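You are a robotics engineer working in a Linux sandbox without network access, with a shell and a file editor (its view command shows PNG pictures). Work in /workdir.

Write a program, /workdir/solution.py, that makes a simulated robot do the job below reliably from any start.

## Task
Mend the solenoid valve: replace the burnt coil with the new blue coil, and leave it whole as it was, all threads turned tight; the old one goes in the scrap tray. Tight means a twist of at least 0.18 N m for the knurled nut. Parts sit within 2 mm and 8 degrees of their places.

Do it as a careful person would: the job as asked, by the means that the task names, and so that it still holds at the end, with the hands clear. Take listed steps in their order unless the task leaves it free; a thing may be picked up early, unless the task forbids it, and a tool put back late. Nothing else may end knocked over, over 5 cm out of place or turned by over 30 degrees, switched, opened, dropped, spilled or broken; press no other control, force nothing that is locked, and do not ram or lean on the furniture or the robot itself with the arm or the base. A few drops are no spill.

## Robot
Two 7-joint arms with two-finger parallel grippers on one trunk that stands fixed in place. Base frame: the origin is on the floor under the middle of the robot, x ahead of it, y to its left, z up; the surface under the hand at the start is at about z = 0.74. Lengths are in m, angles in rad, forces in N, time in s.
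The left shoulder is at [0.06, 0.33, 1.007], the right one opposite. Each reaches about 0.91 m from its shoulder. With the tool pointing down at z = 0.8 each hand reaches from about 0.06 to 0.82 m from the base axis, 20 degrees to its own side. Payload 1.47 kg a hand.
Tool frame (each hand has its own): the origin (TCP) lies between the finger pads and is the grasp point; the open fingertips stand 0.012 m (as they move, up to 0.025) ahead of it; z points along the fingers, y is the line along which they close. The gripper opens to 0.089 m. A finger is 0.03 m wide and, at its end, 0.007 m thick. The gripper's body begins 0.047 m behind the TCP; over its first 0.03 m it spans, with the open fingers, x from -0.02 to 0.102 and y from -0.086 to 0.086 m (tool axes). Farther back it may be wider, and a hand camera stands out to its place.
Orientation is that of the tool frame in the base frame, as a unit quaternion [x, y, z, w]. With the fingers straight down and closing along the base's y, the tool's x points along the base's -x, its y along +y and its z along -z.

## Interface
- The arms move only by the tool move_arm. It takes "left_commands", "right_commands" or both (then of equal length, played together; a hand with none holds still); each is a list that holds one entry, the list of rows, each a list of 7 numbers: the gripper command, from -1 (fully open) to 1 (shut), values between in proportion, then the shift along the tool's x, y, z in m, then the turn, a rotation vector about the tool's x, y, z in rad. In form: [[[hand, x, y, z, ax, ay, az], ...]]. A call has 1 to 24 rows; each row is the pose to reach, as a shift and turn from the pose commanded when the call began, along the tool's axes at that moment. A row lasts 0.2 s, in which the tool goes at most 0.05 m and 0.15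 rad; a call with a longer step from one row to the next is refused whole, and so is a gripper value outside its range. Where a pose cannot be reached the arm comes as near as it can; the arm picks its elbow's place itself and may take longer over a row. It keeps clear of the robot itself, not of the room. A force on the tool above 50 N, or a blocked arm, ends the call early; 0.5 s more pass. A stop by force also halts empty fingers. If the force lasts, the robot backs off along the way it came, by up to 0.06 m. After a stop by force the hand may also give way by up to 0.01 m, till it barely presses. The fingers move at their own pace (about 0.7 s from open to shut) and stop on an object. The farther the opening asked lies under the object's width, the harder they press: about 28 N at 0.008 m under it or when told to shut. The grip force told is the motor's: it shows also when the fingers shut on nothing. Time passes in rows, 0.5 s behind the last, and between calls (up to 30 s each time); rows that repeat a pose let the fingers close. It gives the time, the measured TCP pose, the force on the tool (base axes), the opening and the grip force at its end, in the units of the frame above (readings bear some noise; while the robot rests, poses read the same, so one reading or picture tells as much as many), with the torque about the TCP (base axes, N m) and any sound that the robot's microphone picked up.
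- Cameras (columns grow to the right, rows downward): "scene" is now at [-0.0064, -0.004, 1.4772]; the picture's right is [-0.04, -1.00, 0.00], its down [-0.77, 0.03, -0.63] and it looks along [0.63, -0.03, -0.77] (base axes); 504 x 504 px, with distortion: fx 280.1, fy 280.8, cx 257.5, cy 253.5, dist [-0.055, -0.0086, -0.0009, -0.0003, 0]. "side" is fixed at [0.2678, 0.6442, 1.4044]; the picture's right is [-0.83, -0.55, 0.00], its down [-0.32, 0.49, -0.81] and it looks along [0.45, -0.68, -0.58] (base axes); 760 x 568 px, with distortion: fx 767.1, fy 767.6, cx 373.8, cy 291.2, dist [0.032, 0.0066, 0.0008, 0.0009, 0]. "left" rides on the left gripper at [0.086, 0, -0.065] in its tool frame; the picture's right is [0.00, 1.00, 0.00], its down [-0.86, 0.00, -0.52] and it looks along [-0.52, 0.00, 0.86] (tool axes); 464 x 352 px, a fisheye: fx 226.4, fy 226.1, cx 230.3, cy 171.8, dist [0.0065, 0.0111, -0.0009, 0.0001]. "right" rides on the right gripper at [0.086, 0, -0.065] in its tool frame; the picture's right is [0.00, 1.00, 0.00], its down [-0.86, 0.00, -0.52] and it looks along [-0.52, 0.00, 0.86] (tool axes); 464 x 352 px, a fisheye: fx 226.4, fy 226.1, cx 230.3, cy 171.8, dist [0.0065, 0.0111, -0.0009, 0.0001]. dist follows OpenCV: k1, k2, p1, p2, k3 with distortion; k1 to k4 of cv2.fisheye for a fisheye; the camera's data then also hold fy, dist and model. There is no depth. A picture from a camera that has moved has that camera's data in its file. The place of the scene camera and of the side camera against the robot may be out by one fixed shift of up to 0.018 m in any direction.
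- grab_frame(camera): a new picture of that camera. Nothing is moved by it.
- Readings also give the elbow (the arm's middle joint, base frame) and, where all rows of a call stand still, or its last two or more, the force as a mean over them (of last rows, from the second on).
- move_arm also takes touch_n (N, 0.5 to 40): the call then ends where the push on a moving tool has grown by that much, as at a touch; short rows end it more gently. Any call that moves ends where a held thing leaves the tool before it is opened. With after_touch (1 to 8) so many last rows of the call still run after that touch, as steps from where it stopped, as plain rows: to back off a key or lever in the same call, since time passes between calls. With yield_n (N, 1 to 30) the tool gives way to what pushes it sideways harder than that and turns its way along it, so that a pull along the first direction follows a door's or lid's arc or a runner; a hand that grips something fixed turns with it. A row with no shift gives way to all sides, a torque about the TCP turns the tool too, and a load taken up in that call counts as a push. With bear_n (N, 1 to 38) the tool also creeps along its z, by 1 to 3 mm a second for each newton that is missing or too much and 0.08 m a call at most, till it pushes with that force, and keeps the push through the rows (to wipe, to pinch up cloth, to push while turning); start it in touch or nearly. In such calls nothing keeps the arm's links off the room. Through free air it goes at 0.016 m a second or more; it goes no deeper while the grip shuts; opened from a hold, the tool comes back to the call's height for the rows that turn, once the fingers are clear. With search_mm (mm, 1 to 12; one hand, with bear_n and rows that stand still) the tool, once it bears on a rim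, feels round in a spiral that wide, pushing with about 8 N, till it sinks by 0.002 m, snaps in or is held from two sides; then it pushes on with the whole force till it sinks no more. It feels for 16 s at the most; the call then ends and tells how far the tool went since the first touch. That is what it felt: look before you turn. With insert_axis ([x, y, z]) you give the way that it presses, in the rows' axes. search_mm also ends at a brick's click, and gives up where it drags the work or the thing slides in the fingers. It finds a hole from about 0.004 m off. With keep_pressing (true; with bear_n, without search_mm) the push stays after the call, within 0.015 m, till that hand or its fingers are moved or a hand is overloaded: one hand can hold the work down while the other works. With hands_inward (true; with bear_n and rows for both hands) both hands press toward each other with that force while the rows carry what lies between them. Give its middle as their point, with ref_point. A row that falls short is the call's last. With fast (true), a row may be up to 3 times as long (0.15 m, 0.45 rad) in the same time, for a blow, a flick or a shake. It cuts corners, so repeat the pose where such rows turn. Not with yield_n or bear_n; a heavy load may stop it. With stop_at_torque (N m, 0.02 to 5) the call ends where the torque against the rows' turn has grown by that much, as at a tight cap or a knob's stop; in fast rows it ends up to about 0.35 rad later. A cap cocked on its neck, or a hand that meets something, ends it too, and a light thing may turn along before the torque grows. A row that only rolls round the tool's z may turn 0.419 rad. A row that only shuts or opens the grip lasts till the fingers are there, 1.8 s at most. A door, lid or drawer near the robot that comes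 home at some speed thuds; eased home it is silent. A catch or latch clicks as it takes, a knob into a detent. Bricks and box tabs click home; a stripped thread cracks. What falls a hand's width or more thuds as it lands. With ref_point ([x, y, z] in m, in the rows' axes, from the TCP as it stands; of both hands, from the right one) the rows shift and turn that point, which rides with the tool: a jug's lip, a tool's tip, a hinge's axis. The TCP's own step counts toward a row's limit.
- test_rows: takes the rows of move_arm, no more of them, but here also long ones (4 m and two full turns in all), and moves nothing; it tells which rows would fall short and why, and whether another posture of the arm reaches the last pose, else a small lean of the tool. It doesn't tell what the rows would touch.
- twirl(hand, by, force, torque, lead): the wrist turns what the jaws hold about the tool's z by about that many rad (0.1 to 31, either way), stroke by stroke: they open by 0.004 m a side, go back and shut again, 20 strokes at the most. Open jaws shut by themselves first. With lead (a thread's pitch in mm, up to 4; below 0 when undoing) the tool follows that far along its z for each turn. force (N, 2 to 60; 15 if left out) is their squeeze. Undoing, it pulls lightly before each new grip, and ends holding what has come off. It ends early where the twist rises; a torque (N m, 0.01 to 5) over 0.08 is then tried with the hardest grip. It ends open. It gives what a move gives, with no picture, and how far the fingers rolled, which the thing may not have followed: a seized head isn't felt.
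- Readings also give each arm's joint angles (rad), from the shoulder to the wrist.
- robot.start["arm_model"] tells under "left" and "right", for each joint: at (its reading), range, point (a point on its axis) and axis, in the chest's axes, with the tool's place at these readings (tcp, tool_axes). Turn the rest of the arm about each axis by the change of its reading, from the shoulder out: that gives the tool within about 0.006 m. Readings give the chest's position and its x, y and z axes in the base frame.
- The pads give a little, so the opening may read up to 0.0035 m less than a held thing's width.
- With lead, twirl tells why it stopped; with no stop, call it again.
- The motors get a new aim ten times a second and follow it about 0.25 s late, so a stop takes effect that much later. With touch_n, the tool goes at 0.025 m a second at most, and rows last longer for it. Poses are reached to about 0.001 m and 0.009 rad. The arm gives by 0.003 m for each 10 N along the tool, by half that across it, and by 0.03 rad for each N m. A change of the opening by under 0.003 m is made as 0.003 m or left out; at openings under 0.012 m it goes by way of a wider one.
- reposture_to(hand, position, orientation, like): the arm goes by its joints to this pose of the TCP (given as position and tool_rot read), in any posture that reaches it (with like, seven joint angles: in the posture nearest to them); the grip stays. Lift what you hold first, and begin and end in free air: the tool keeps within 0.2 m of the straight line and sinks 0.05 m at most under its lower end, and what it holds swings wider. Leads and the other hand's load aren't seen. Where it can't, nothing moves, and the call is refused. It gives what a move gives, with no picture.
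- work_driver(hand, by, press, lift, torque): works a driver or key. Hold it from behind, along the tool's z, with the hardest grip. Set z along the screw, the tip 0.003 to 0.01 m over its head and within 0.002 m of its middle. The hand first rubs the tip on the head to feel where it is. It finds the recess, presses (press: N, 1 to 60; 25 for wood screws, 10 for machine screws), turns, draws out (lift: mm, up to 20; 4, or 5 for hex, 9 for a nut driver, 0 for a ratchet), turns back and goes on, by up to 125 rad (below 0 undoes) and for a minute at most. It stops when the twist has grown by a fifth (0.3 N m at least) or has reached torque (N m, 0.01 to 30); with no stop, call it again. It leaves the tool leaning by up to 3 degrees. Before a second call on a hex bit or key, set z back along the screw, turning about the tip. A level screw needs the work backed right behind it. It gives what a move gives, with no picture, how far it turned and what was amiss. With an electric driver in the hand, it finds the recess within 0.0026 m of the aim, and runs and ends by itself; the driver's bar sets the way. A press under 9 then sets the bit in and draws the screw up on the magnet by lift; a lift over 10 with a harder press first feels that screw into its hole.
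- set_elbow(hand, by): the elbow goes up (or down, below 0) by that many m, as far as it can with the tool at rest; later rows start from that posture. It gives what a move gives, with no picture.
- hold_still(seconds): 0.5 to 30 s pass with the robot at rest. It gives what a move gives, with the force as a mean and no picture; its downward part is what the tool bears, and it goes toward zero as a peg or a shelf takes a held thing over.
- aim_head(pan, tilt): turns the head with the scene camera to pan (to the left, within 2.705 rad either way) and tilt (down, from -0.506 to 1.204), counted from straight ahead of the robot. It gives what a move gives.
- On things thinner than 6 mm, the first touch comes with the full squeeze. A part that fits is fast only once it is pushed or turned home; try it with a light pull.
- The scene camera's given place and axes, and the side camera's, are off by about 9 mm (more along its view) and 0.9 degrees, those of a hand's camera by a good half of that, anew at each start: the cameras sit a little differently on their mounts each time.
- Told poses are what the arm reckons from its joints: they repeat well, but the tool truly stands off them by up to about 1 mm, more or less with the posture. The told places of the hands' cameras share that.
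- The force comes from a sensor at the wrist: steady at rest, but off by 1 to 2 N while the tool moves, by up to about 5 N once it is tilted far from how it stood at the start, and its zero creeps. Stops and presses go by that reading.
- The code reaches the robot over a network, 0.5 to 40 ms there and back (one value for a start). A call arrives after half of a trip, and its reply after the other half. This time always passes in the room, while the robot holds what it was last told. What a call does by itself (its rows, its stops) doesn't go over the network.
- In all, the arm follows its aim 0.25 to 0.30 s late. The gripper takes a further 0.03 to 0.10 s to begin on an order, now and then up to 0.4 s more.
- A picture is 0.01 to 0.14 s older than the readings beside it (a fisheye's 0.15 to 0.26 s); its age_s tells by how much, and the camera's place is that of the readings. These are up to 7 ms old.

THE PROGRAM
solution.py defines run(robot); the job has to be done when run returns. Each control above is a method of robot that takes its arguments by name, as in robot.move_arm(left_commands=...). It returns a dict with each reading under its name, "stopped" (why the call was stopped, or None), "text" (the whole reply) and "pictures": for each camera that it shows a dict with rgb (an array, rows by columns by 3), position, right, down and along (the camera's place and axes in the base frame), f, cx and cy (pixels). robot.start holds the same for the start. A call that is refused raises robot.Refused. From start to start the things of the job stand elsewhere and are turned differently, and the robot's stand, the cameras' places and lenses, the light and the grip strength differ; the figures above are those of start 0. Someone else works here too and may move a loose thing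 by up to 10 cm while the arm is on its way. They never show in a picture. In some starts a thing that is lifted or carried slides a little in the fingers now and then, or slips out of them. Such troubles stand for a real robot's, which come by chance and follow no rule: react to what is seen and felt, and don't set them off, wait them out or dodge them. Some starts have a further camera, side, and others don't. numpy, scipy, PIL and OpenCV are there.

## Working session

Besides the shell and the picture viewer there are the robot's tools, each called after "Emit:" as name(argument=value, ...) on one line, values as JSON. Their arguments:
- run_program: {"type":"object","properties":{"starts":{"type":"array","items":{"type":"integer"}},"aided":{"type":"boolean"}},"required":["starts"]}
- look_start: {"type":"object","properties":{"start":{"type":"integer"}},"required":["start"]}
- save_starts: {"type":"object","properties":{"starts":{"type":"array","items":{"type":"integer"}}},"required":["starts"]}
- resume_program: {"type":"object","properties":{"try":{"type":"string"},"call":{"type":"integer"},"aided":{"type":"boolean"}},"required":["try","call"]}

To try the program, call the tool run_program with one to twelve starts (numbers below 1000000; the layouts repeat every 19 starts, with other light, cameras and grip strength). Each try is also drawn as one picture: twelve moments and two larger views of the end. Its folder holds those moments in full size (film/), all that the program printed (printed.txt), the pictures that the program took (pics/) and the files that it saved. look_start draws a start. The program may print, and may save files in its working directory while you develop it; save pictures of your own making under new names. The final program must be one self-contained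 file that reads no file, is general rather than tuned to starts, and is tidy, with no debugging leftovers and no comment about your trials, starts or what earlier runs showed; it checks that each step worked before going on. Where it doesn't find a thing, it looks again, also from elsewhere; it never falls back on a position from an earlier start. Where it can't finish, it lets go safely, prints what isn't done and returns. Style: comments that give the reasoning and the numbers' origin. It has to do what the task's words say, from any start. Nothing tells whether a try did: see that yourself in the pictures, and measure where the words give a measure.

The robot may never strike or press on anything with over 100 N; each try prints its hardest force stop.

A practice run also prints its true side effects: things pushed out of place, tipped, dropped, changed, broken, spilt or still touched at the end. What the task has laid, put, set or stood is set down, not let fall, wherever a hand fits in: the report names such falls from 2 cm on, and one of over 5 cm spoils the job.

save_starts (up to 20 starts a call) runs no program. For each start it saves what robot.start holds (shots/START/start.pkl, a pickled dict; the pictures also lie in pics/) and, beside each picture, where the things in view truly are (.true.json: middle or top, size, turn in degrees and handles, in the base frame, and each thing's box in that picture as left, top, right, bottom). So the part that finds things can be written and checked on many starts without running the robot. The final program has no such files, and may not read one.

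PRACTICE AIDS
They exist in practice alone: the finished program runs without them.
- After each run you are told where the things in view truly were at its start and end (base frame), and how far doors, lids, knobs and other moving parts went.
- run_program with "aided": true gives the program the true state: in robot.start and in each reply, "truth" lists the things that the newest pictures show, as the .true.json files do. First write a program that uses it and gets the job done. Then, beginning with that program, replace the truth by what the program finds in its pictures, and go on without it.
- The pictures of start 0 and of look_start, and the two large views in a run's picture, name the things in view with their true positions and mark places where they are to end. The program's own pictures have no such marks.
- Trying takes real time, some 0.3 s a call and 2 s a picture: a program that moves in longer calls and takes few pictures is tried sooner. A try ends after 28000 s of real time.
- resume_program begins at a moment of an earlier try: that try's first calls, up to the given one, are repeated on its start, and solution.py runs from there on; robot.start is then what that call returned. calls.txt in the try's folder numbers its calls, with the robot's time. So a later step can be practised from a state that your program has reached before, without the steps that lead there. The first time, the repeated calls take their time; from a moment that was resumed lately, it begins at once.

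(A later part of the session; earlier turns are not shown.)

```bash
            rgb = np.vstack([shot.sample(points[None])[0] for shot in shots if (shot.position - points[2]) @ heading(yaw) > 0.03] or [np.ones((1, 3))])
            return np.median(np.log((rgb[:, 0] + 1) / (rgb[:, 2] + 1)))

        line = direction(arm.stems[1] - arm.stems[0])
        sides = line - PI / 2, line + PI / 2
        walls = [sum(warmth(stem, yaw, 0.0195, 0.024) for yaw in sides) for stem in arm.stems]
        if np.ptp(walls) < 0.15:
            raise Mishap('neither coil looks burnt')
        burnt, sound = np.eye(2)[np.argsort(walls)[::-1]]
        self.facing = max(sides, key=lambda yaw: warmth(burnt @ arm.stems, yaw, 0.028, 0.019))
        # Its mounting strip, its body, and the studs.
        self.valve = np.max([0.012 * footprint(self.middle, self.facing, (0.015, 0.105)),
                             BODY_TOP * footprint(self.middle + 0.005 * heading(self.facing), self.facing, (0.036, 0.08)),
                             *(STUD_TOP * footprint(stem, 0, (0.007, 0.007)) for stem in arm.stems)], axis=0)
        self.nuts = [Thing('nut', NUT, shares, NUT_SEAT) for shares in np.eye(2)]
        self.bridge = Thing('bridge', BRIDGE, (0.5, 0.5), BRIDGE_SEAT)
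        self.ring = Thing('seal ring', RING, burnt, RING_SEAT)
        self.old_coil = Thing('burnt coil', OLD_COIL, burnt, BODY_TOP)
        self.new_coil = Thing('new coil', NEW_COIL, burnt, BODY_TOP)
        self.things = [*self.nuts, self.bridge, self.ring, self.old_coil,
                       Thing('other coil', OLD_COIL, sound, BODY_TOP), Thing('other ring', RING, sound, RING_SEAT)]
        for thing in self.things:
            thing.stand(*self.seat(arm, thing))
            thing.seated = True

    def seat(self, arm, thing):
        """The foot and yaw that a part has on the valve, as this arm reckons them."""
        across = direction(arm.stems[1] - arm.stems[0]) + PI / 2
        yaw = across - PI / 2 if thing.part is BRIDGE else across + PI * (np.cos(across - self.facing) < 0)
        return at_height(thing.shares @ arm.stems, self.table + thing.level), yaw

    def find_tray(self, arm=None):
        """Finds the scrap tray, the only red patch of its size; with an arm, from above by its camera."""
        def seen_in(shot):
            patches = shot.patches('red', self.table + 0.8 * TRAY_RIM, 0.006)
            if patches:
                self.tray = patches[0][0], patches[0][2]
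            return patches and patches[0][1] > 0.85 * 4 * np.prod(TRAY_EXTENT)

        if arm and any(seen_in(self.look_down(arm, self.tray[0], 0.22)) for _ in range(3)):
            return
        if not any(seen_in(shot) for shot in self.sweep()):
            raise Stuck('the scrap tray was not found')

    def in_tray(self, thing):
        return footprint(*self.tray, TRAY_EXTENT - 0.012)[cells(thing.points().mean(0))]

    # ------------------------------------------------------------------------------ finding a part

    def lookalikes(self, thing):
        """The cells where its colour shows without it: on the leaflet, and on things of the same colour."""
        taken = self.relief([other for other in self.things if other is not thing and other.part.colour == thing.part.colour]) > 0
        if thing.part.colour == 'red':
            taken |= footprint(*self.tray, TRAY_EXTENT)
        return ndimage.maximum_filter(taken, 3) | (self.leaflet > 0.03)

    def candidates(self, thing, shot):
        """Places on the table where one picture shows a patch that may be the part, nearest first."""
        size, lookalikes = np.prod(np.ptp(thing.part.points[:, :2], axis=0)), self.lookalikes(thing)
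        places = [at_height(place, self.table) for place, area, _ in shot.patches(thing.part.colour, self.table + thing.part.face, 0.15 * size)
                  if area < 3 * size and not lookalikes[cells(place)]]
        return sorted(places, key=lambda place: apart(place, thing.foot))

    def locate(self, thing, arm):
        """Measures a part that stands on the table, from right above it. Someone may have moved it."""
        for _ in range(3):
            shot = self.look_down(arm, thing.foot)
            sightings = (thing.part.measure(shot, guess, thing.yaw, 0.025, PI) for guess in self.candidates(thing, shot)[:3])
            seen = next(filter(None, sightings), None)
            if not seen:
                raise thing.went_astray('is not where it was left')
            moved = apart(seen.foot, thing.foot)
            thing.stand(seen.foot, seen.yaw)
            if moved < 0.03:
                return

    def blobs(self, thing, shots, place):
        """The middles of spaces near a place that have the part's colour from at least three sides."""
        window = tuple(slice(max(index - 90, 0), index + 90) for index in cells(place))
        space = GRID[window] + UP * (self.table + np.arange(0.003, 0.125, 0.005))[:, None, None, None]
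        votes = np.array([sum(matches(shot.sample(layer), thing.part.colour).astype(int) for shot in shots) for layer in space])
        labels, _ = ndimage.label((votes >= 3) & ~self.lookalikes(thing)[window])
        sizes = np.bincount(labels.ravel())
        least = 0.1 * len(thing.part.points)  # half its volume, since a cell holds four of its points
        middles = [np.average(space[labels == k], axis=0, weights=votes[labels == k] - 2.9) for k in np.flatnonzero(sizes > least)[1:]]
        return sorted(middles, key=lambda middle: apart(middle, place))

    def search(self, thing):
        """Finds a lost part and how it lies: first round where it was lost, then all over the table."""
        for place in (thing.foot, *LOOKOUTS):
            place = at_height(place, self.table)
            for middle in self.blobs(thing, self.look_round(self.nearest(place), place, 0.22), place)[:3]:
                shots = self.look_round(self.nearest(middle), middle, middle[2] - self.table + 0.1)
                overlap, foot, axes = thing.part.find_pose(shots, middle)
                if overlap > 0.55:
                    thing.foot, thing.axes = foot, axes
                    return self.tell_sides(thing, shots)
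        raise Stuck(f'the {thing.name} was not found')

    def tell_sides(self, thing, shots):
        """A flat nut or ring has the same outline either way up. For the ring it does not matter;
        of the nut, the edges tell whether its collar is on top."""
        def quality(part, foot):
            return sum(seen.quality for shot in shots if (seen := part.measure(shot, foot, 0.0, 0.006)))

        flat = abs(thing.axes[2, 2]) > 0.8
        if thing.axes[2, 2] < 0 and (thing.part is RING or thing.part is NUT and flat):
            thing.turn_over()
        if thing.part is NUT and flat:
            knurl = thing.foot + 0.010 * thing.axes[:, 2]
            if quality(UPTURNED_NUT, knurl - 0.006 * UP) > quality(NUT, knurl - 0.010 * UP):
                thing.turn_over()
EOF
cat > src/c_job.py <<'EOF'


# ---------------------------------------------------------------------------------- handling parts

TILTS = np.arange(-60, 61, 10) * DEGREE
BETWEEN_ARMS = np.array([0.45, 0.0, 0.0])

# A way to take a part: offset is its foot in the tool's axes, opening that of the fingers on the way down.
Grasp = namedtuple('Grasp', 'arm yaw tilt offset width opening')


class Handler(Bench):
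    """Takes parts, sets them down, and rights them after a fall."""

    def plain_grasp(self, arm, part, yaw):
        """From straight above. The small parts get less play, for they sit close to others."""
        play = 0.006 if part in (NUT, RING) else 0.012
        return Grasp(arm, yaw, 0.0, (fingertips(part.width) + part.tips) * UP, part.width, part.width + play)

    def has_room(self, heights, grasp, foot):
        """Whether the arm can come down to the grasp, with the part's foot there, and meet nothing."""
        arm, yaw, tilt = grasp[:3]
        place = foot - hand_axes(yaw, tilt) @ grasp.offset
        return (arm.reaches(place, yaw, tilt) and arm.reaches(place + 0.03 * UP, yaw, tilt)
                and self.clearance(heights, np.vstack([finger_points(grasp.opening), BODY_POINTS]), place, yaw, tilt) > -0.0005)

    def plan(self, thing, arms, goal=None, goal_yaw=None):
        """The best plain grasp of an upright part that also lets it be put at goal, or None."""
        part, heights, own, ways = thing.part, self.heights(thing), self.relief([thing]), []
        for rank, arm in enumerate(arms):
            for yaw in thing.yaw + np.array([-PI / 2, PI / 2]) if part is BRIDGE else ALL_ROUND:
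                grasp = self.plain_grasp(arm, part, yaw)
                if self.has_room(np.maximum(heights, own * (part.period > PI)), grasp, thing.foot):
                    cost = 3 * rank + arm.awkwardness(thing.foot, yaw)
                    if goal is not None:
                        cost += self.end_yaw(heights, grasp, thing, goal, goal_yaw)[0]
                    if part is NEW_COIL:  # the camera should see the connector
                        cost += 4 * max(0, abs(wrap(yaw + PI - thing.yaw)) - 1.0)
                    ways.append((cost, grasp))
        return min((way for way in ways if way[0] < np.inf), key=lambda way: way[0], default=(0, None))[1]

    def end_yaw(self, heights, grasp, thing, goal, goal_yaw=None):
        """The hand's easiest yaw for putting the part at goal, turned to goal_yaw: (awkwardness, yaw)."""
        period = thing.part.period
        yaws = ALL_ROUND if goal_yaw is None or not period else grasp.yaw + goal_yaw - thing.yaw + np.arange(0, 2 * PI, period)
        ways = sorted((grasp.arm.awkwardness(goal, yaw), yaw) for yaw in yaws)
        return next((way for way in ways if self.has_room(heights, grasp._replace(yaw=way[1]), goal)), (np.inf, None))

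    def any_grasps(self, thing):
        """All ways to take a part however it lies, each with a cost for a scant or slanting hold."""
        # It may lie on something that is not on the map.
        heights = np.maximum(np.maximum(self.heights(thing), self.relief([thing])), thing.points()[:, 2].min() - self.table)
        up = thing.axes[:, 2]
        for rank, (point, across, width) in enumerate(thing.part.grips):
            if across is None:
                yaws = ALL_ROUND[::2] if abs(up[2]) > 0.9 else direction(up) + np.array([0, PI])
            else:
                line = thing.axes @ across
                yaws = direction(line) + np.array([-PI / 2, PI / 2]) if abs(line[2]) < 0.6 else []
            for arm, yaw, tilt, depth, aside in product(self.arms, yaws, TILTS, (0.009, 0.005, 0.001), (0, -0.005, 0.005, -0.01, 0.01)):
                offset = [aside, 0, fingertips(width) - depth] - thing.axes @ point @ hand_axes(yaw, tilt)
                for play in (0.016, 0.008):
                    grasp = Grasp(arm, yaw, tilt, offset, width, width + play)
                    if self.has_room(heights, grasp, thing.foot):
                        yield 0.05 * rank + 20 * (abs(aside) - depth - play) + 0.2 * abs(tilt) + 0.05 * arm.awkwardness(thing.foot, yaw), grasp
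                        break

    def reach_for(self, thing, grasp):
        """Brings the open fingers round the part, after a last look from just above it."""
        arm, yaw, tilt, part = grasp.arm, grasp.yaw, grasp.tilt, thing.part
        lowest = (finger_points(grasp.opening) - grasp.offset) @ hand_axes(yaw, tilt)[2] + thing.foot[2]
        above = thing.points()[:, 2].max() + 0.010 - lowest.min()
        place = thing.foot - hand_axes(yaw, tilt) @ grasp.offset
        self.travel(arm, arm.within_reach(place + (above + 0.01) * UP, yaw, tilt), yaw, tilt)
        yaw = arm.yaw
        if not thing.lost and (part is NUT or not thing.seated):
            arm.grip(grasp.opening + 0.02)
            if thing.seated:
                seen = part.measure_height(arm.look(), thing.foot, 0.0)
            else:
                seen = part.measure(arm.look(), thing.foot, thing.yaw, 0.008, self.swing(arm, thing))
            if not seen:
                raise thing.went_astray('is no longer where it was seen')
            yaw += wrap(seen.yaw - thing.yaw) * (part is BRIDGE)
            thing.stand(at_height(thing.foot, seen.foot[2]) if thing.seated else seen.foot, seen.yaw)
        arm.grip(grasp.opening)
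        place = thing.foot - hand_axes(yaw, tilt) @ grasp.offset
        arm.settle(place + above * UP, yaw, tilt)
        # The ring is only 5 mm thick, so the fingers feel for what it lies on and rise from there.
        if arm.rise(-above - 0.003 * (part is RING), 3):
            if arm.place[2] > place[2] + 0.004:
                raise thing.went_astray('could not be reached by the fingers')
            place[2] = arm.place[2] + 0.0008
        arm.settle(place, yaw, tilt)

    def swing(self, arm, thing):
        """How far a part's yaw is searched from close by. A finger hides a connector that points aside."""
        hidden = thing.part.period > PI and abs(wrap(arm.yaw + PI - thing.yaw)) > 70 * DEGREE
        return 0.0 if hidden else 10 * DEGREE

    def hold(self, arm, thing, width):
        """Shuts the fingers on a part."""
        arm.grip(width - thing.part.pinch)
        if abs(arm.read('grip_width') - width) > 0.002:
            raise thing.went_astray('was missed by the fingers')
        arm.attach(thing)

    def lift(self, arm):
        """Lifts the held part off the table, or clear of the studs, unless something holds it back."""
        thing = arm.held
        bottom = thing.points()[:, 2].min() - self.table
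        near_studs = apart(thing.foot, self.middle) < STEM_GAP / 2 + thing.part.radius
        if arm.rise(max(0.015, near_studs * (STUD_TOP + 0.008 - bottom)), 12):
            arm.held = None
            raise thing.went_astray('does not come free')
        thing.seated = False

    def take(self, thing, grasp):
        arm = grasp.arm
        self.reach_for(thing, grasp)
        self.hold(arm, thing, grasp.width)
        if not (thing.lost or thing.seated):
            # The fingers have pushed it about. While it still stands on the table, its height is known.
            seen = thing.part.measure(arm.look(), thing.foot, thing.yaw, 0.008, self.swing(arm, thing))
            if seen:
                thing.stand(seen.foot, seen.yaw)
                arm.attach(thing)
        self.lift(arm)

    def let_go(self, arm):
        """Opens, and lifts the fingers 15 mm above the part."""
        thing, arm.held = arm.held, None
        arm.grip(arm.held_width + 0.008)
        arm.rise(thing.points()[:, 2].max() + 0.015 - arm.place[2] - (finger_points(arm.opening) @ arm.axes[2]).min(), 8)

    def set_down(self, arm, spot, yaw, tilt=0.0):
        """Lowers the held part over a spot until it touches, and lets go if that is at the spot's height."""
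        thing = arm.held
        load = (arm.offset + thing.part.points @ arm.turn.T) @ hand_axes(yaw, tilt).T
        place = spot - at_height(load.mean(0), load[:, 2].min())
        self.travel(arm, arm.within_reach(place + 0.04 * UP, yaw, tilt), yaw, tilt)
        if not arm.move(place - 0.01 * UP, touch_n=3) or arm.place[2] > place[2] + 0.011:  # it may have slid by that much
            arm.rise(0.03, 8)
            return False
        self.let_go(arm)
        thing.foot = thing.foot - (thing.points()[:, 2].min() - spot[2]) * UP
        return True

    def put_aside(self, arm, near=None, tilt=0.0):
        """Sets the held part down on a bare spot with room for the hand round it: the nearest to a
        given place, with the hand in the arm's plane, or else the nearest to the valve on the arm's side."""
        thing = arm.held
        for _ in range(4):
            heights = self.heights()
            room, room_for_hand = (CELL * ndimage.distance_transform_edt(free) for free in (self.bare & (heights == 0), heights < 0.06))
            stretch = arm.stretch(GRID + (self.table + 0.03) * UP)
            usable = (room > thing.part.radius + 0.04) & (room_for_hand > 0.125) & (NEAREST + 0.04 < stretch) & (stretch < REACH - 0.06)
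            wanted = self.middle - 0.17 * heading(arm.bearing(self.middle)) if near is None else near
            spots = sorted(GRID[::4, ::4][usable[::4, ::4]] + self.table * UP, key=lambda spot: apart(spot, wanted))
            load = (arm.offset + thing.part.points @ arm.turn.T) @ hand_axes(0, tilt)[2]
            for spot in spots:
                yaw = arm.bearing(spot) + (PI if near is not None else np.clip(arm.roll(spot, arm.yaw), PI / 2, 3 * PI / 2))
                if self.clearance(heights, BODY_POINTS, spot - load.min() * UP, yaw, tilt) > 0.005:
                    break
            else:
                break
            if self.set_down(arm, spot, yaw, tilt):
                return
            self.bare[footprint(spot, 0, (0.03, 0.03))] = False
        raise Stuck(f'no place was found to set the {thing.name} down')

    def shift(self, thing):
        """Takes a part however it lies and sets it down between the arms, as upright as one tilt of
        the hand makes it. That is a quarter turn at most, so a part that is upside down needs two."""
        ups, corners, ways = np.array([hand_axes(0, tilt)[2] for tilt in TILTS]), np.vstack(thing.part.solids), []
        for cost, grasp in self.any_grasps(thing):
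            turn = hand_axes(grasp.yaw, grasp.tilt).T @ thing.axes
            bottom, fingers, body = ((points @ ups.T).min(0) for points in (grasp.offset + corners @ turn.T, finger_points(grasp.width), BODY_POINTS))
            lean = np.arccos(np.clip(ups @ turn[:, 2], -1, 1))
            costs = cost + 3 * np.maximum(lean, 10 * DEGREE) + 0.2 * np.abs(TILTS) + 100 * np.maximum(bottom - fingers, 0)
            costs[(fingers < bottom - 0.004) | (body < bottom + 0.012)] = np.inf
            ways.append((costs.min(), grasp, TILTS[costs.argmin()]))
        cost, grasp, tilt = min(ways, key=lambda way: way[0], default=(np.inf, None, None))
        if cost == np.inf:
            raise thing.went_astray('lies where no hand can take it')
        was_upright = thing.upright
        self.take(thing, grasp)
        self.put_aside(grasp.arm, BETWEEN_ARMS, tilt)
        thing.lost = not was_upright
        if was_upright:
            thing.stand(at_height(thing.foot, self.table), thing.yaw)

    def check_seat(self, arm, thing):
        """Looks whether the part sits on its seat (a nut: anywhere on its stud), and notes that."""
        seat, yaw = self.seat(arm, thing)
        shot = arm.look()
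        if thing.part is NUT:
            seen = NUT.measure_height(shot, at_height(seat, thing.foot[2]), yaw)
        else:
            seen = thing.part.measure(shot, seat, yaw, 0.008)
        thing.seated = bool(seen) and apart(seen.foot, seat) < (0.0013 if thing.part is RING else 0.002)
        if thing.seated:
            thing.stand(at_height(seat, seen.foot[2]), yaw)
            thing.lost = False
        return thing.seated

    def recover(self, thing):
        """Sees to it that a lost part stands on the table again, unless it is where it belongs."""
        for _ in range(6):
            self.search(thing)
            arm = self.nearest(thing.foot)
            if thing is self.old_coil and self.in_tray(thing):
                thing.lost = False
            elif thing.upright and thing.foot[2] < self.table + 0.005:
                thing.stand(at_height(thing.foot, self.table), thing.yaw)
                thing.lost = False
            elif not (thing.upright and apart(thing.foot, self.seat(arm, thing)[0]) < 0.005 and self.check_seat(arm, thing)):
                self.shift(thing)
            if not thing.lost:
                return
        raise Stuck(f'the {thing.name} could not be stood upright')

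    def fetch(self, thing, arms, goal=None, goal_yaw=None):
        """Takes an upright part with one of these arms so that it can be put at goal.

        What none of them reaches both here and there is first stood between the two arms.
        """
        for _ in range(3):
            if not thing.seated:
                self.locate(thing, arms[0] if arms[0].stretch(thing.foot + 0.1 * UP) < REACH else self.nearest(thing.foot))
            grasp = self.plan(thing, arms, goal, goal_yaw)
            if grasp:
                self.take(thing, grasp)
                return grasp._replace(yaw=grasp.arm.yaw)
            self.shift(thing)
        raise Stuck(f'the {thing.name} is out of reach')


# ---------------------------------------------------------------------------------- the job

STROKE = 80 * DEGREE  # the fingers' swing about a nut; farther round they would meet the bridge's handle
TWIST, LEAST_TWIST = 0.26, 0.22  # N m. The task asks for 0.18; a mean of readings is good to 0.015.
TRIES = 12


class Job(Handler):
    """The work on the valve."""

    def worker(self, thing):
        """The arm for a part's seat: the nearer one to the valve, if it reaches."""
        place = at_height(self.seat(self.arms[0], thing)[0], self.table + STUD_TOP + 0.055)
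        return self.arms[0] if self.arms[0].stretch(place) <= REACH else self.nearest(place)

    def fit(self, arm, seat, yaw):
        """Lowers the held part over the studs to a seat, with the hand at that yaw."""
        def place(z, yaw):
            return at_height(seat, z) - hand_axes(yaw) @ arm.offset

        thing, yaw = arm.held, arm.unwound(seat, yaw)
        self.travel(arm, place(self.table + STUD_TOP + 0.015, yaw), yaw)
        seen = thing.part.measure_height(arm.look(), thing.foot, thing.yaw)
        if seen and abs(seen.foot[2] - thing.foot[2]) > 0.0015:  # it has slid down in the fingers
            thing.foot = at_height(thing.foot, seen.foot[2])
            arm.attach(thing)
        arm.settle(place(self.table + STUD_TOP + 0.005, yaw), yaw)
        turns, searches = [6, -6, 12, -12, 18, -18], 3
        while arm.rise(seat[2] - 0.005 - thing.foot[2], 5):
            high = thing.foot[2] - seat[2]
            if high < 0.003:
                return
            if thing.part is NEW_COIL and high < 0.012 and turns:  # the connector rests on its lugs
                turned = yaw + turns.pop(0) * DEGREE
                arm.settle(place(thing.foot[2] + 0.002, turned), turned)
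            elif searches:
                searches -= 1
                arm.move(arm.place, rest=1, bear_n=10, search_mm=3)
                seat = at_height(thing.foot, seat[2])
                arm.move(arm.place + 0.002 * UP)
            else:
                break
        self.lift(arm)
        raise Mishap(f'the {thing.name} does not go onto the stem')

    # ------------------------------------------------------------------------------ threads

    def reach_for_nut(self, nut):
        """Brings the open fingers round a nut that is on its stud; returns the arm."""
        arm = self.worker(nut)
        nut.foot = at_height(self.seat(arm, nut)[0], nut.foot[2])
        self.reach_for(nut, self.plain_grasp(arm, NUT, self.nut_yaw(arm)))
        return arm

    def stroke(self, arm, nut, turn, **options):
        """Opens, swings back, grips the nut and turns it, following its thread. Returns the force
        before the grip, and whether the twist ended the turn."""
        def rows(opening, start, end, count):
            return [(opening, step[:3], step[3], 0.0) for step in np.linspace(start, end, count + 1)[1:]]

        grasp = self.plain_grasp(arm, NUT, self.nut_yaw(arm) - turn / 2)
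        here, back = (np.r_[nut.foot + grasp.offset, yaw] for yaw in (arm.yaw, grasp.yaw))
        arm.play(rows(arm.opening, here, here, 1) + rows(grasp.opening, here, here, 1) + rows(grasp.opening, here, back, 4))
        force = arm.read('ft_force')
        arm.grip(NUT.width - NUT.pinch)
        if abs(arm.read('grip_width') - NUT.width) > 0.002:
            raise nut.went_astray('was missed by the fingers')
        stopped = arm.play(rows(arm.opening, back, back + [0, 0, PITCH * turn / (2 * PI), turn], 10 if options else 4), **options)
        nut.foot = nut.foot + PITCH * (arm.yaw - grasp.yaw) / (2 * PI) * UP
        return force, stopped

    def comes_off(self, arm, nut, force):
        """Pulls 3 mm on the gripped nut: a thread answers with 8 N, a free nut with under 1 N and is lifted."""
        arm.move(arm.place + 0.003 * UP, rest=2)
        if np.linalg.norm(arm.read('ft_force') - force) > 2.5:
            return False
        nut.foot = nut.foot + 0.003 * UP
        self.hold(arm, nut, NUT.width)
        self.lift(arm)
        return True

    def remove_nut(self, nut):
        if nut.seated:
            arm = self.reach_for_nut(nut)
            # Its six turns take 27 strokes.
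            if not any(self.comes_off(arm, nut, self.stroke(arm, nut, STROKE)[0]) for _ in range(45)):
                raise Stuck('a nut does not come off')
            self.put_aside(arm)

    def start_nut(self, nut):
        """Sets a nut on its stud and gives it a first turn about its own axis, wherever that is in the fingers."""
        arm = self.worker(nut)
        top, middle = at_height(self.seat(arm, nut)[0], self.table + STUD_TOP - 0.001), self.nut_yaw(arm)
        self.fetch(nut, [arm], top + 0.01 * UP)
        self.fit(arm, top, middle + STROKE / 2)
        foot = nut.foot - 0.0006 * UP
        arm.play([(arm.opening, foot - hand_axes(yaw) @ arm.offset, yaw, 0.0) for yaw in np.linspace(arm.yaw, middle - STROKE / 2, 12)],
                 stop_at_torque=0.1)
        self.let_go(arm)
        nut.foot, nut.seated = top, True

    def install_nut(self, nut):
        """Turns a nut down its stud until it meets the bridge."""
        if not nut.seated:
            self.start_nut(nut)
        arm = self.reach_for_nut(nut)
        for count in range(40):
            force, stopped = self.stroke(arm, nut, -STROKE, stop_at_torque=0.1)
            if stopped and nut.foot[2] < self.table + NUT_SEAT + 0.0025:
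                nut.foot[2] = self.table + NUT_SEAT
                return self.open_and_rise(arm)
            if count == 4 and self.comes_off(arm, nut, force):
                raise Mishap('the nut has not caught its thread')
        raise nut.went_astray('does not come down on the bridge')

    def tighten(self, nut):
        """Turns a seated nut in small steps, reading the twist at rest, until that is enough.

        The pads slip on the knurl not far above TWIST. When they do, the nut is gripped anew.
        """
        def twist(count):
            readings = []
            for _ in range(count):
                arm.move(arm.place, rest=1)
                readings.append(arm.read('ft_torque')[2])
            return np.mean(readings)

        arm = self.reach_for_nut(nut)
        place, middle, free, most = arm.place, self.nut_yaw(arm), arm.opening, 0.0
        for grips in range(1, 13):
            arm.move(place, middle + STROKE / 2 - 0.05 * (grips % 4))  # a new grip meets other teeth
            zero, felt, idle = twist(5), 0.0, 0
            arm.grip(NUT.width - NUT.pinch)
            while most < TWIST and idle < 10 and arm.yaw > middle - STROKE / 2:
                # A seated nut stiffens by about 1 N m a rad.
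                arm.move(place, arm.yaw - (0.03 if max(most, felt) > 0.12 else 0.08), rest=1)
                felt = arm.read('ft_torque')[2] - zero
                if felt > max(most, LEAST_TWIST - 0.04):
                    felt = twist(4) - zero
                    most, idle = max(most, felt), idle * (felt < most + 0.01)
                idle += most > 0
            arm.grip(free)
            if most >= TWIST or most >= LEAST_TWIST and grips >= 3:
                arm.move(place, middle)
                self.open_and_rise(arm)
                return most
        raise Mishap('the nut does not get tight')

    # ------------------------------------------------------------------------------ the other steps

    def find_new_coil(self):
        """Finds it before anything is taken apart."""
        if self.new_coil not in self.things:
            places = next(filter(None, (self.candidates(self.new_coil, shot) for shot in self.sweep())), None)
            if not places:
                raise Stuck('the new coil was not found')
            self.new_coil.foot = places[0]
            self.things.append(self.new_coil)
        self.locate(self.new_coil, self.nearest(self.new_coil.foot))

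    def take_off(self, thing, arms, goal=None):
        """As fetch, for a part that may still be on the valve; each arm has its own idea of where that is."""
        if thing.seated:
            grasp = self.plan(thing, arms, goal) or self.plan(thing, self.arms)
            if grasp:
                thing.stand(*self.seat(grasp.arm, thing))
        return self.fetch(thing, arms, goal)

    def remove(self, thing):
        if thing.seated:
            self.put_aside(self.take_off(thing, [self.worker(thing)]).arm)

    def scrap(self):
        coil = self.old_coil
        if not self.in_tray(coil):
            floor = at_height(self.tray[0], self.table + TRAY_FLOOR)
            grasp = self.take_off(coil, self.arms, floor)
            done = self.set_down(grasp.arm, floor, self.end_yaw(self.heights(), grasp, coil, floor)[1])
            if not done:
                self.put_aside(grasp.arm)
            self.find_tray(grasp.arm)
            if not self.in_tray(coil):
                raise Mishap('the scrap tray is no longer where it was seen')

    def install(self, thing):
        if not thing.seated:
            arm = self.worker(thing)
            seat, yaw = self.seat(arm, thing)
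            grasp = self.fetch(thing, [arm], seat, yaw)
            _, hand_yaw = self.end_yaw(self.heights(), grasp, thing, seat, yaw)
            if hand_yaw is None:
                raise Mishap(f'the {thing.name} has turned in the fingers')
            self.fit(arm, seat, hand_yaw)
            self.let_go(arm)
            arm.grip(arm.opening + 0.02)
            if not self.check_seat(arm, thing):
                raise thing.went_astray('does not sit right')

    def open_and_rise(self, arm):
        arm.grip(min(arm.read('grip_width') + 0.006, WIDEST))
        arm.rise(0.04, 8)

    def back_off(self):
        """Sets down what is held, and raises an empty hand."""
        for arm in self.arms:
            if arm.held:
                thing = arm.held
                self.put_aside(arm)
                thing.lost = True  # it may have turned in the fingers
            elif not arm.parked:
                self.open_and_rise(arm)

    def attempt(self, step, *arguments):
        """Does a step. After a mishap, all is first brought back to a known state."""
        for tries in range(TRIES):
            try:
                if tries:
                    self.back_off()
                for thing in self.things:
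                    if thing.lost:
                        self.recover(thing)
                for arm in self.arms:
                    if abs(arm.read('joint angles')[2]) > 0.45 and self.things:  # the elbow drifts out of the arm's plane
                        self.park(arm)
                return step(*arguments)
            except Mishap as mishap:
                print(f'Trying again: {mishap}.')
                reason = mishap
        raise Stuck(reason)

    def steps(self):
        """What is to be done, in order. The parts are only known once the first step is done."""
        return [('find the valve', self.survey),
                ('find the scrap tray', self.find_tray),
                ('find the new coil', self.find_new_coil),
                ('take off the first nut', lambda: self.remove_nut(self.nuts[0])),
                ('take off the second nut', lambda: self.remove_nut(self.nuts[1])),
                ('take off the bridge', lambda: self.remove(self.bridge)),
                ('take off the seal ring', lambda: self.remove(self.ring)),
                ('put the burnt coil in the scrap tray', self.scrap),
                ('fit the new coil', lambda: self.install(self.new_coil)),
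                ('fit the seal ring', lambda: self.install(self.ring)),
                ('fit the bridge', lambda: self.install(self.bridge)),
                ('screw on the first nut', lambda: self.install_nut(self.nuts[0])),
                ('screw on the second nut', lambda: self.install_nut(self.nuts[1])),
                ('tighten the first nut', lambda: self.tighten(self.nuts[0])),
                ('tighten the second nut', lambda: self.tighten(self.nuts[1]))]


def run(robot):
    job = Job(robot)
    steps = job.steps()
    try:
        while steps:
            job.attempt(steps[0][1])
            steps.pop(0)
        print('The valve is mended.')
    except (Stuck, robot.Refused) as reason:
        print(f'Stopped, because {reason}. Not done: {"; ".join(words for words, _ in steps)}.')
    try:
        job.back_off()
        for arm in job.arms:
            job.park(arm)
    except (Mishap, Stuck, robot.Refused) as reason:
        print(f'The hands could not be cleared: {reason}.')
EOF
python3 - <<'EOF'
s=open('/workdir/src/b_motion.py').read()
s=s.replace('''    def reaches(self, place, yaw, tilt=0.0):
        """Only in the arm's own plane can the wrist tilt the hand by more than 30 degrees."""
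        free_roll = 141 if abs(tilt) < 31 * DEGREE else 25
        return NEAREST <= self.stretch(place, yaw, tilt) <= REACH and abs(self.roll(place, yaw) - PI) <= free_roll * DEGREE
''','''    def most_tilt(self, place, yaw):
        """The wrist tilts the hand far only in the arm's own plane."""
        return (61 if abs(self.roll(place, yaw) - PI) < 25 * DEGREE else 31) * DEGREE

    def reaches(self, place, yaw, tilt=0.0):
        return (abs(self.roll(place, yaw) - PI) <= 141 * DEGREE and abs(tilt) < self.most_tilt(place, yaw)
                and NEAREST <= self.stretch(place, yaw, tilt) <= REACH)
''')
s=s.replace('''def finger_points(opening):''','''@lru_cache
def finger_points(opening):''')
open('/workdir/src/b_motion.py','w').write(s)
s=open('/workdir/src/a_vision.py').read()
s=s.replace("from itertools import product","from functools import lru_cache\nfrom itertools import product")
s=s.replace('''        def pose(change, seed):  # a unit is 1 mm or 0.05 rad
''','''        centres = [(shot, (np.array(ndimage.center_of_mass(mask))[::-1] - origin) / zoom) for shot, zoom, origin, mask in windows if mask.any()]
        if len(centres) > 1:
            middle = least_squares(lambda place: np.ravel([shot.pixels(place) - centre for shot, centre in centres]), middle, loss='soft_l1').x

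        def pose(change, seed):  # a unit is 1 mm or 0.05 rad
''').replace('''iterations=2))))

        centres''','''iterations=2))))
        centres''')
open('/workdir/src/a_vision.py','w').write(s)
EOF
cat > src/build.sh <<'EOF'
#!/bin/bash
cd /workdir/src
F="a_vision.py b_motion.py c_bench.py c_job.py"
if [ "$1" = final ]; then cat $F > ../solution.py
else cat $F d_dev.py $1 > ../solution.py; fi
python3 -m pyflakes ../solution.py 2>/dev/null; python3 -c "import ast;ast.parse(open('/workdir/solution.py').read())"; wc -l ../solution.py
EOF
cat > src/d_dev.py <<'EOF'


# ===== development logging (not part of the final program)
import functools, pickle, traceback, time
_F = open('dev.txt', 'w', buffering=1)
_state = dict(depth=0, truth={}, n=0, clock=0)
np.set_printoptions(precision=4, suppress=True, linewidth=250)
_KEY = {'nut': 'knurled nut', 'bridge': 'clamp bridge', 'seal ring': 'ring', 'burnt coil': 'burnt coil', 'new coil': 'blue coil'}
def _s(x):
    if isinstance(x, Arm): return x.side[0].upper()
    if isinstance(x, Thing): return x.name
    if isinstance(x, (Shot, dict)): return type(x).__name__
    if isinstance(x, (list, tuple)): return '(' + ' '.join(map(_s, x[:6])) + ')'
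    if isinstance(x, np.ndarray): return str(x.ravel()[:6])
    if isinstance(x, (float, np.floating)): return '%.4f' % x
    if callable(x): return 'fn'
    return str(x)
def _log(*a): print(' ' * _state['depth'] + ' '.join(map(str, a)), file=_F)
def _trace(cls, name, after=None):
    f = getattr(cls, name)
    @functools.wraps(f)
    def g(self, *a, **k):
        _log(f"[{_state['n']} t{_state['clock']:.0f}]", name, *map(_s, a), *[f'{x}={_s(y)}' for x, y in k.items()])
        _state['depth'] += 1
        try:
            r = f(self, *a, **k)
            if r is not None or after: _log('->', _s(r) if r is not None else '', after(self, *a) if after else '')
            return r
        except (Mishap, Stuck) as e:
            if not hasattr(e, 'told'): _log('!!', type(e).__name__, e); e.told = 1
            raise
        finally: _state['depth'] -= 1
    setattr(cls, name, g)
def _true(thing):
    c = [x for x in _state['truth'] or [] if _KEY[thing.name] in x['name']]
    if not c: return None
    x = min(c, key=lambda x: np.linalg.norm(np.array(x['centre']) - thing.points().mean(0)))
    coil = 'coil' in thing.name
    yaw = np.radians(x['yaw'] - 90 * coil)
    return np.array(x['centre']) - thing.part.points[:, 2].max() / 2 * UP - coil * 0.0065 * heading(yaw), yaw, x.get('tilt'), x['centre']
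def _err(thing):
    t = _true(thing)
    me = f'{thing.name} {thing.foot} yaw {thing.yaw / DEGREE:.0f} lean {np.degrees(np.arccos(np.clip(thing.axes[2, 2], -1, 1))):.0f}'
    return me + (f' ERR {np.round((thing.foot - t[0]) * 1000, 1)} dyaw {wrap(thing.yaw - t[1]) / DEGREE:.0f} TRUE {t[3]} tilt {t[2]}' if t else ' no truth')
for _n in 'survey learn_camera find_tray find_new_coil fetch take put_aside set_down fit remove_nut start_nut tighten remove scrap install install_nut back_off plan overview reach_for shift recover blobs'.split():
    _trace(Job, _n)
_trace(Job, 'feel_height', lambda j, a: j.table)
_trace(Job, 'map_valve', lambda j, *a: (j.ring.shares, j.facing, [(a.side, a.stems[:, :2].ravel()) for a in j.arms]))
_trace(Job, 'locate', lambda j, t, *a: _err(t))
_trace(Job, 'search', lambda j, t, *a: 'FOUND ' + _err(t))
_trace(Job, 'check_seat', lambda j, a, t: 'SEAT ' + _err(t))
_trace(Job, 'hold', lambda j, a, t, w: f"w {a.held_width} f {a.read('finger_force')}")
_trace(Arm, 'rise', lambda a, *r: f"{a.read('position')} F {a.read('ft_force')} q2 {a.read('joint angles')[2]}")
_look = Arm.look
def _l(self):
    r = _look(self)
    if self.held and (t := _true(self.held)):
        _log(f"HELD {self.held.name} {np.round(self.offset * 1000, 1)} TRUE {np.round((t[0] - self.place) @ self.axes * 1000, 1)} dyaw {wrap(self.held.yaw - t[1]) / DEGREE:.0f} tilt {t[2]}")
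    return r
Arm.look = _l
_attach = Arm.attach
def _at(self, thing):
    _attach(self, thing); _log(f"ATTACH {thing.name} {np.round(self.offset * 1000, 1)} yaw {thing.yaw / DEGREE:.0f}")
Arm.attach = _at
_refine, _search, _find_pose = Part.refine, Part.search, Part.find_pose
def _r(self, *a):
    r = _refine(self, *a); _state['q'] = r[0]; return r
def _se(self, *a):
    r = _search(self, *a); _state['s'] = r[0]; return r
_poses, _shots = [], []
def _pack(shot): return dict(lens=shot.lens, gain=(shot.rgb.sum((0, 1)) / shot.lens['rgb'].sum((0, 1))), position=shot.position, axes=shot.axes)
def _fp(self, shots, middle):
    t = time.time(); r = _find_pose(self, shots, middle)
    _log('pose', self.colour, 'pic', _state.get('pic'), middle, '-> %.2f' % r[0], r[1], 'up', r[2][:, 2], '%.1fs' % (time.time() - t))
    _poses.append(dict(colour=self.colour, n=_state.get('pic'), shots=list(map(_pack, shots)), middle=middle, result=r, truth=_state['truth']))
    return r
Part.refine, Part.search, Part.find_pose = _r, _se, _fp
_measure = Part.measure
def _m(self, shot, *a, **k):
    r = _measure(self, shot, *a, **k)
    if _state.get('cal') is None:
        _log('m', self.colour + '*' * (self is UPTURNED_NUT), 'pic', _state.get('pic'), 'at', a[0], '-> %.2f %.2f' % (_state['s'], _state['q']), r and (f'{np.round((r.foot - a[0])[:2] * 1000, 1)} {wrap(r.yaw - a[1]) / DEGREE:.0f}'))
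        _shots.append(dict(_pack(shot), colour=self.colour, n=_state.get('pic'), args=a, result=r and tuple(r[:2]), truth=_state['truth'], by=[f.name for f in traceback.extract_stack() if f.name not in ('g', '_m', '<genexpr>')][-2:]))
    return r
Part.measure = _m
_cal = Arm.calibrate
def _c(self, *a):
    _state['cal'] = 1
    r = _cal(self, *a); _state['cal'] = None
    _log('cal', len(a[0]), r); return r
Arm.calibrate = _c
class _Proxy:
    def __init__(s, robot): s._r = robot; s.start = robot.start; s.Refused = robot.Refused
    def __getattr__(s, name):
        def call(**k):
            _state['n'] += 1
            try: r = getattr(s._r, name)(**k)
            except s.Refused as e:
                _log('REFUSED', name, e); raise
            _state['clock'] = r.get('clock', _state['clock'])
            if name == 'grab_frame': _state['truth'] = r.get('truth'); _state['pic'] = _state['n']
            side = 'left' if 'left_commands' in k else 'right'
            if r.get('stopped') and 'changed by as much' not in r['stopped']: _log('STOP', _state['n'], r['stopped'][:110], r.get(side + '_position'))
            if 'search_mm' in k: _log('SEARCH', _state['n'], r['text'][:300].replace('\n', ' | '))
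            for line in r.get('text', '').split('\n'):
                if any(w in line for w in ('sound', 'heard', 'thud', 'crack', 'click', 'short')): _log('TEXT', _state['n'], line[:160])
            if name == 'move_arm' and any(f.name == 'tighten' for f in traceback.extract_stack()):
                print(_state['n'], r[side + '_joint angles'][6], r[side + '_ft_torque'][2], r[side + '_grip_width'], r[side + '_finger_force'], file=_T)
            return r
        return call
_T = open('torque.txt', 'w', buffering=1)
_attempt = Job.attempt
def _a(self, step, *a):
    robot = self.robot
    _state['step'] = _state.get('step', -1) + 1
    if hasattr(self, 'new_coil') and not any(a.held for a in self.arms):
        def plain(o):
            if isinstance(o, (Arm, Thing)): return (type(o).__name__, id(o), {k: plain(v) for k, v in o.__dict__.items() if k not in ('reading', 'robot')})
            if isinstance(o, Part): return ('Part', [k for k, v in globals().items() if v is o][0])
            if isinstance(o, list): return [plain(x) for x in o]
            if isinstance(o, np.ndarray) and o.size > 1000 and o.dtype == float: return o.astype(np.float16)
            return o
        pickle.dump(dict(step=_state['step'], state={k: plain(v) for k, v in self.__dict__.items() if k != 'robot'}), open(f"state_{_state['n']}.pkl", 'wb'))
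    _log('STEP', _state['step'], 'at call', _state['n'])
    return _attempt(self, step, *a)
Job.attempt = _a
def _load(path):
    saved, made = pickle.load(open(path, 'rb')), {}
    def full(o):
        if isinstance(o, list): return [full(x) for x in o]
        if isinstance(o, np.ndarray) and o.dtype == np.float16: return o.astype(float)
        if isinstance(o, tuple) and isinstance(o[0], str):
            if o[0] == 'Part': return globals()[o[1]]
            if o[1] not in made:
                made[o[1]] = x = object.__new__(globals()[o[0]]); x.__dict__.update({k: full(v) for k, v in o[2].items()})
            return made[o[1]]
        return o
    return saved['step'], {k: full(v) for k, v in saved['state'].items()}
def _resume(path, last=99, extra=None):
    step, state = _load(path)
    def init(self, robot):
        self.__dict__.update(state)
        self.robot = robot
        reading = robot.hold_still(seconds=0.5)
        for a in self.arms: a.robot, a.reading = robot, reading; a.rebase()
    Job.__init__ = init
    steps = Job.steps
    Job.steps = lambda self: (extra(self) if extra else []) + steps(self)[step:last + 1]
    _state['step'] = step - 1
_run = run
def run(robot):
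    try: _run(_Proxy(robot))
    except Exception:
        _log(traceback.format_exc()); raise
    finally:
        pickle.dump(_shots, open('shots.pkl', 'wb')); pickle.dump(_poses, open('poses.pkl', 'wb'))
EOF
src/build.sh; python3 -c "
import os; os.chdir('/tmp'); exec(open('/workdir/solution.py').read())"; df -h /workdir | tail -1; du -sh runs
```

```text
1585 ../solution.py
/dev/vda        252G  2.1G   80G   3% /
644M	runs
```

Emit:
run_program(starts=[1,3,10], aided=true)

```text
start 1: the program crashed; ended at 6 s after 5 calls; force stops 0; side effects: none; picture: runs/023_start1/film.png
truly, at the start (base frame, m): grey coil middle [0.62, 0.201, 0.801], turned -90.0 degrees; blue coil middle [0.687, 0.003, 0.761], turned -109.0 degrees; clamp bridge middle [0.627, 0.165, 0.838], turned -90.0 degrees; knurled nut middle [0.627, 0.201, 0.84], turned -90.0 degrees; knurled nut middle [0.627, 0.129, 0.84], turned -90.0 degrees; burnt coil middle [0.62, 0.129, 0.801], turned -90.0 degrees; scrap tray inside top [0.561, -0.16, 0.744], turned -83.0 degrees; scrap tray middle [0.561, -0.16, 0.755], turned -83.0 degrees
truly, at the end (base frame, m): grey coil middle [0.62, 0.201, 0.801], turned -90.0 degrees; blue coil middle [0.687, 0.003, 0.761], turned -109.0 degrees; clamp bridge middle [0.627, 0.165, 0.838], turned -90.0 degrees; knurled nut middle [0.627, 0.201, 0.84], turned -90.0 degrees; knurled nut middle [0.627, 0.129, 0.84], turned -90.0 degrees; burnt coil middle [0.62, 0.129, 0.801], turned -90.0 degrees; scrap tray inside top [0.561, -0.16, 0.744], turned -83.0 degrees; ribbed parts board middle [0.627, 0.395, 0.75], turned -90.0 degrees; scrap tray middle [0.561, -0.16, 0.755], turned -83.0 degrees
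Traceback (most recent call last):
  File "solution.py", line 1581, in run
    try: _run(_Proxy(robot))
         ~~~~^^^^^^^^^^^^^^^
  File "solution.py", line 1419, in run
    job.attempt(steps[0][1])
    ~~~~~~~~~~~^^^^^^^^^^^^^
  File "solution.py", line 1554, in _a
    return _attempt(self, step, *a)
  File "solution.py", line 1389, in attempt
    return step(*arguments)
  File "solution.py", line 1455, in g
    r = f(self, *a, **k)
  File "solution.py", line 754, in survey
    snaps = self.learn_camera(arm, stems)
  File "solution.py", line 1455, in g
    r = f(self, *a, **k)
  File "solution.py", line 784, in learn_camera
    self.travel(arm, place, arm.bearing(place) - arm.inward * roll * DEGREE)
    ~~~~~~~~~~~^^^^^^^^^^^^^^^^^^^^^^^^^^^^^^^^^^^^^^^^^^^^^^^^^^^^^^^^^^^^^
  File "solution.py", line 683, in travel
    arm.follow(stations + [end] * (np.linalg.norm(stations[-1] - end) > 1e-6))
                          ~~~~~~^~~~~~~~~~~~~~~~~~~~~~~~~~~~~~~~~~~~~~~~~~~~~
TypeError: can't multiply sequence by non-int of type 'numpy.bool'

start 3: the program crashed; ended at 5 s after 5 calls; force stops 0; side effects: none; picture: runs/023_start3/film.png
truly, at the start (base frame, m): grey coil middle [0.57, 0.101, 0.801], turned -90.0 degrees; blue coil middle [0.447, 0.031, 0.761], turned 175.0 degrees; clamp bridge middle [0.577, 0.065, 0.838], turned -90.0 degrees; knurled nut middle [0.577, 0.101, 0.84], turned -90.0 degrees; knurled nut middle [0.577, 0.029, 0.84], turned -90.0 degrees; burnt coil middle [0.57, 0.029, 0.801], turned -90.0 degrees; scrap tray inside top [0.581, -0.215, 0.744], turned -97.0 degrees; ribbed parts board middle [0.577, 0.295, 0.75], turned -90.0 degrees; scrap tray middle [0.581, -0.215, 0.755], turned -97.0 degrees
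truly, at the end (base frame, m): grey coil middle [0.57, 0.101, 0.801], turned -90.0 degrees; blue coil middle [0.447, 0.031, 0.761], turned 175.0 degrees; clamp bridge middle [0.577, 0.065, 0.838], turned -90.0 degrees; knurled nut middle [0.577, 0.101, 0.84], turned -90.0 degrees; knurled nut middle [0.577, 0.029, 0.84], turned -90.0 degrees; burnt coil middle [0.57, 0.029, 0.801], turned -90.0 degrees; scrap tray inside top [0.581, -0.215, 0.744], turned -97.0 degrees; ribbed parts board middle [0.577, 0.295, 0.75], turned -90.0 degrees; scrap tray middle [0.581, -0.215, 0.755], turned -97.0 degrees
Traceback (most recent call last):
  File "solution.py", line 1581, in run
    try: _run(_Proxy(robot))
         ~~~~^^^^^^^^^^^^^^^
  File "solution.py", line 1419, in run
    job.attempt(steps[0][1])
    ~~~~~~~~~~~^^^^^^^^^^^^^
  File "solution.py", line 1554, in _a
    return _attempt(self, step, *a)
  File "solution.py", line 1389, in attempt
    return step(*arguments)
  File "solution.py", line 1455, in g
    r = f(self, *a, **k)
  File "solution.py", line 754, in survey
    snaps = self.learn_camera(arm, stems)
  File "solution.py", line 1455, in g
    r = f(self, *a, **k)
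  File "solution.py", line 784, in learn_camera
    self.travel(arm, place, arm.bearing(place) - arm.inward * roll * DEGREE)
    ~~~~~~~~~~~^^^^^^^^^^^^^^^^^^^^^^^^^^^^^^^^^^^^^^^^^^^^^^^^^^^^^^^^^^^^^
  File "solution.py", line 683, in travel
    arm.follow(stations + [end] * (np.linalg.norm(stations[-1] - end) > 1e-6))
                          ~~~~~~^~~~~~~~~~~~~~~~~~~~~~~~~~~~~~~~~~~~~~~~~~~~~
TypeError: can't multiply sequence by non-int of type 'numpy.bool'

start 10: the program crashed; ended at 6 s after 5 calls; force stops 0; side effects: none; picture: runs/023_start10/film.png
truly, at the start (base frame, m): grey coil middle [0.57, 0.151, 0.801], turned -90.0 degrees; blue coil middle [0.643, 0.084, 0.761], turned -20.0 degrees; clamp bridge middle [0.577, 0.115, 0.838], turned -90.0 degrees; knurled nut middle [0.577, 0.151, 0.84], turned -90.0 degrees; knurled nut middle [0.577, 0.079, 0.84], turned -90.0 degrees; burnt coil middle [0.57, 0.079, 0.801], turned -90.0 degrees; scrap tray inside top [0.606, -0.18, 0.744], turned 144.0 degrees; scrap tray middle [0.606, -0.18, 0.755], turned 144.0 degrees
truly, at the end (base frame, m): grey coil middle [0.57, 0.151, 0.801], turned -90.0 degrees; blue coil middle [0.643, 0.084, 0.761], turned -20.0 degrees; clamp bridge middle [0.577, 0.115, 0.838], turned -90.0 degrees; knurled nut middle [0.577, 0.151, 0.84], turned -90.0 degrees; knurled nut middle [0.577, 0.079, 0.84], turned -90.0 degrees; burnt coil middle [0.57, 0.079, 0.801], turned -90.0 degrees; scrap tray inside top [0.606, -0.18, 0.744], turned 144.0 degrees; ribbed parts board middle [0.577, 0.345, 0.75], turned -90.0 degrees; scrap tray middle [0.606, -0.18, 0.755], turned 144.0 degrees
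Traceback (most recent call last):
  File "solution.py", line 1581, in run
    try: _run(_Proxy(robot))
         ~~~~^^^^^^^^^^^^^^^
  File "solution.py", line 1419, in run
    job.attempt(steps[0][1])
    ~~~~~~~~~~~^^^^^^^^^^^^^
  File "solution.py", line 1554, in _a
    return _attempt(self, step, *a)
  File "solution.py", line 1389, in attempt
    return step(*arguments)
  File "solution.py", line 1455, in g
    r = f(self, *a, **k)
  File "solution.py", line 754, in survey
    snaps = self.learn_camera(arm, stems)
  File "solution.py", line 1455, in g
    r = f(self, *a, **k)
  File "solution.py", line 784, in learn_camera
    self.travel(arm, place, arm.bearing(place) - arm.inward * roll * DEGREE)
    ~~~~~~~~~~~^^^^^^^^^^^^^^^^^^^^^^^^^^^^^^^^^^^^^^^^^^^^^^^^^^^^^^^^^^^^^
  File "solution.py", line 683, in travel
    arm.follow(stations + [end] * (np.linalg.norm(stations[-1] - end) > 1e-6))
                          ~~~~~~^~~~~~~~~~~~~~~~~~~~~~~~~~~~~~~~~~~~~~~~~~~~~
TypeError: can't multiply sequence by non-int of type 'numpy.bool'
```

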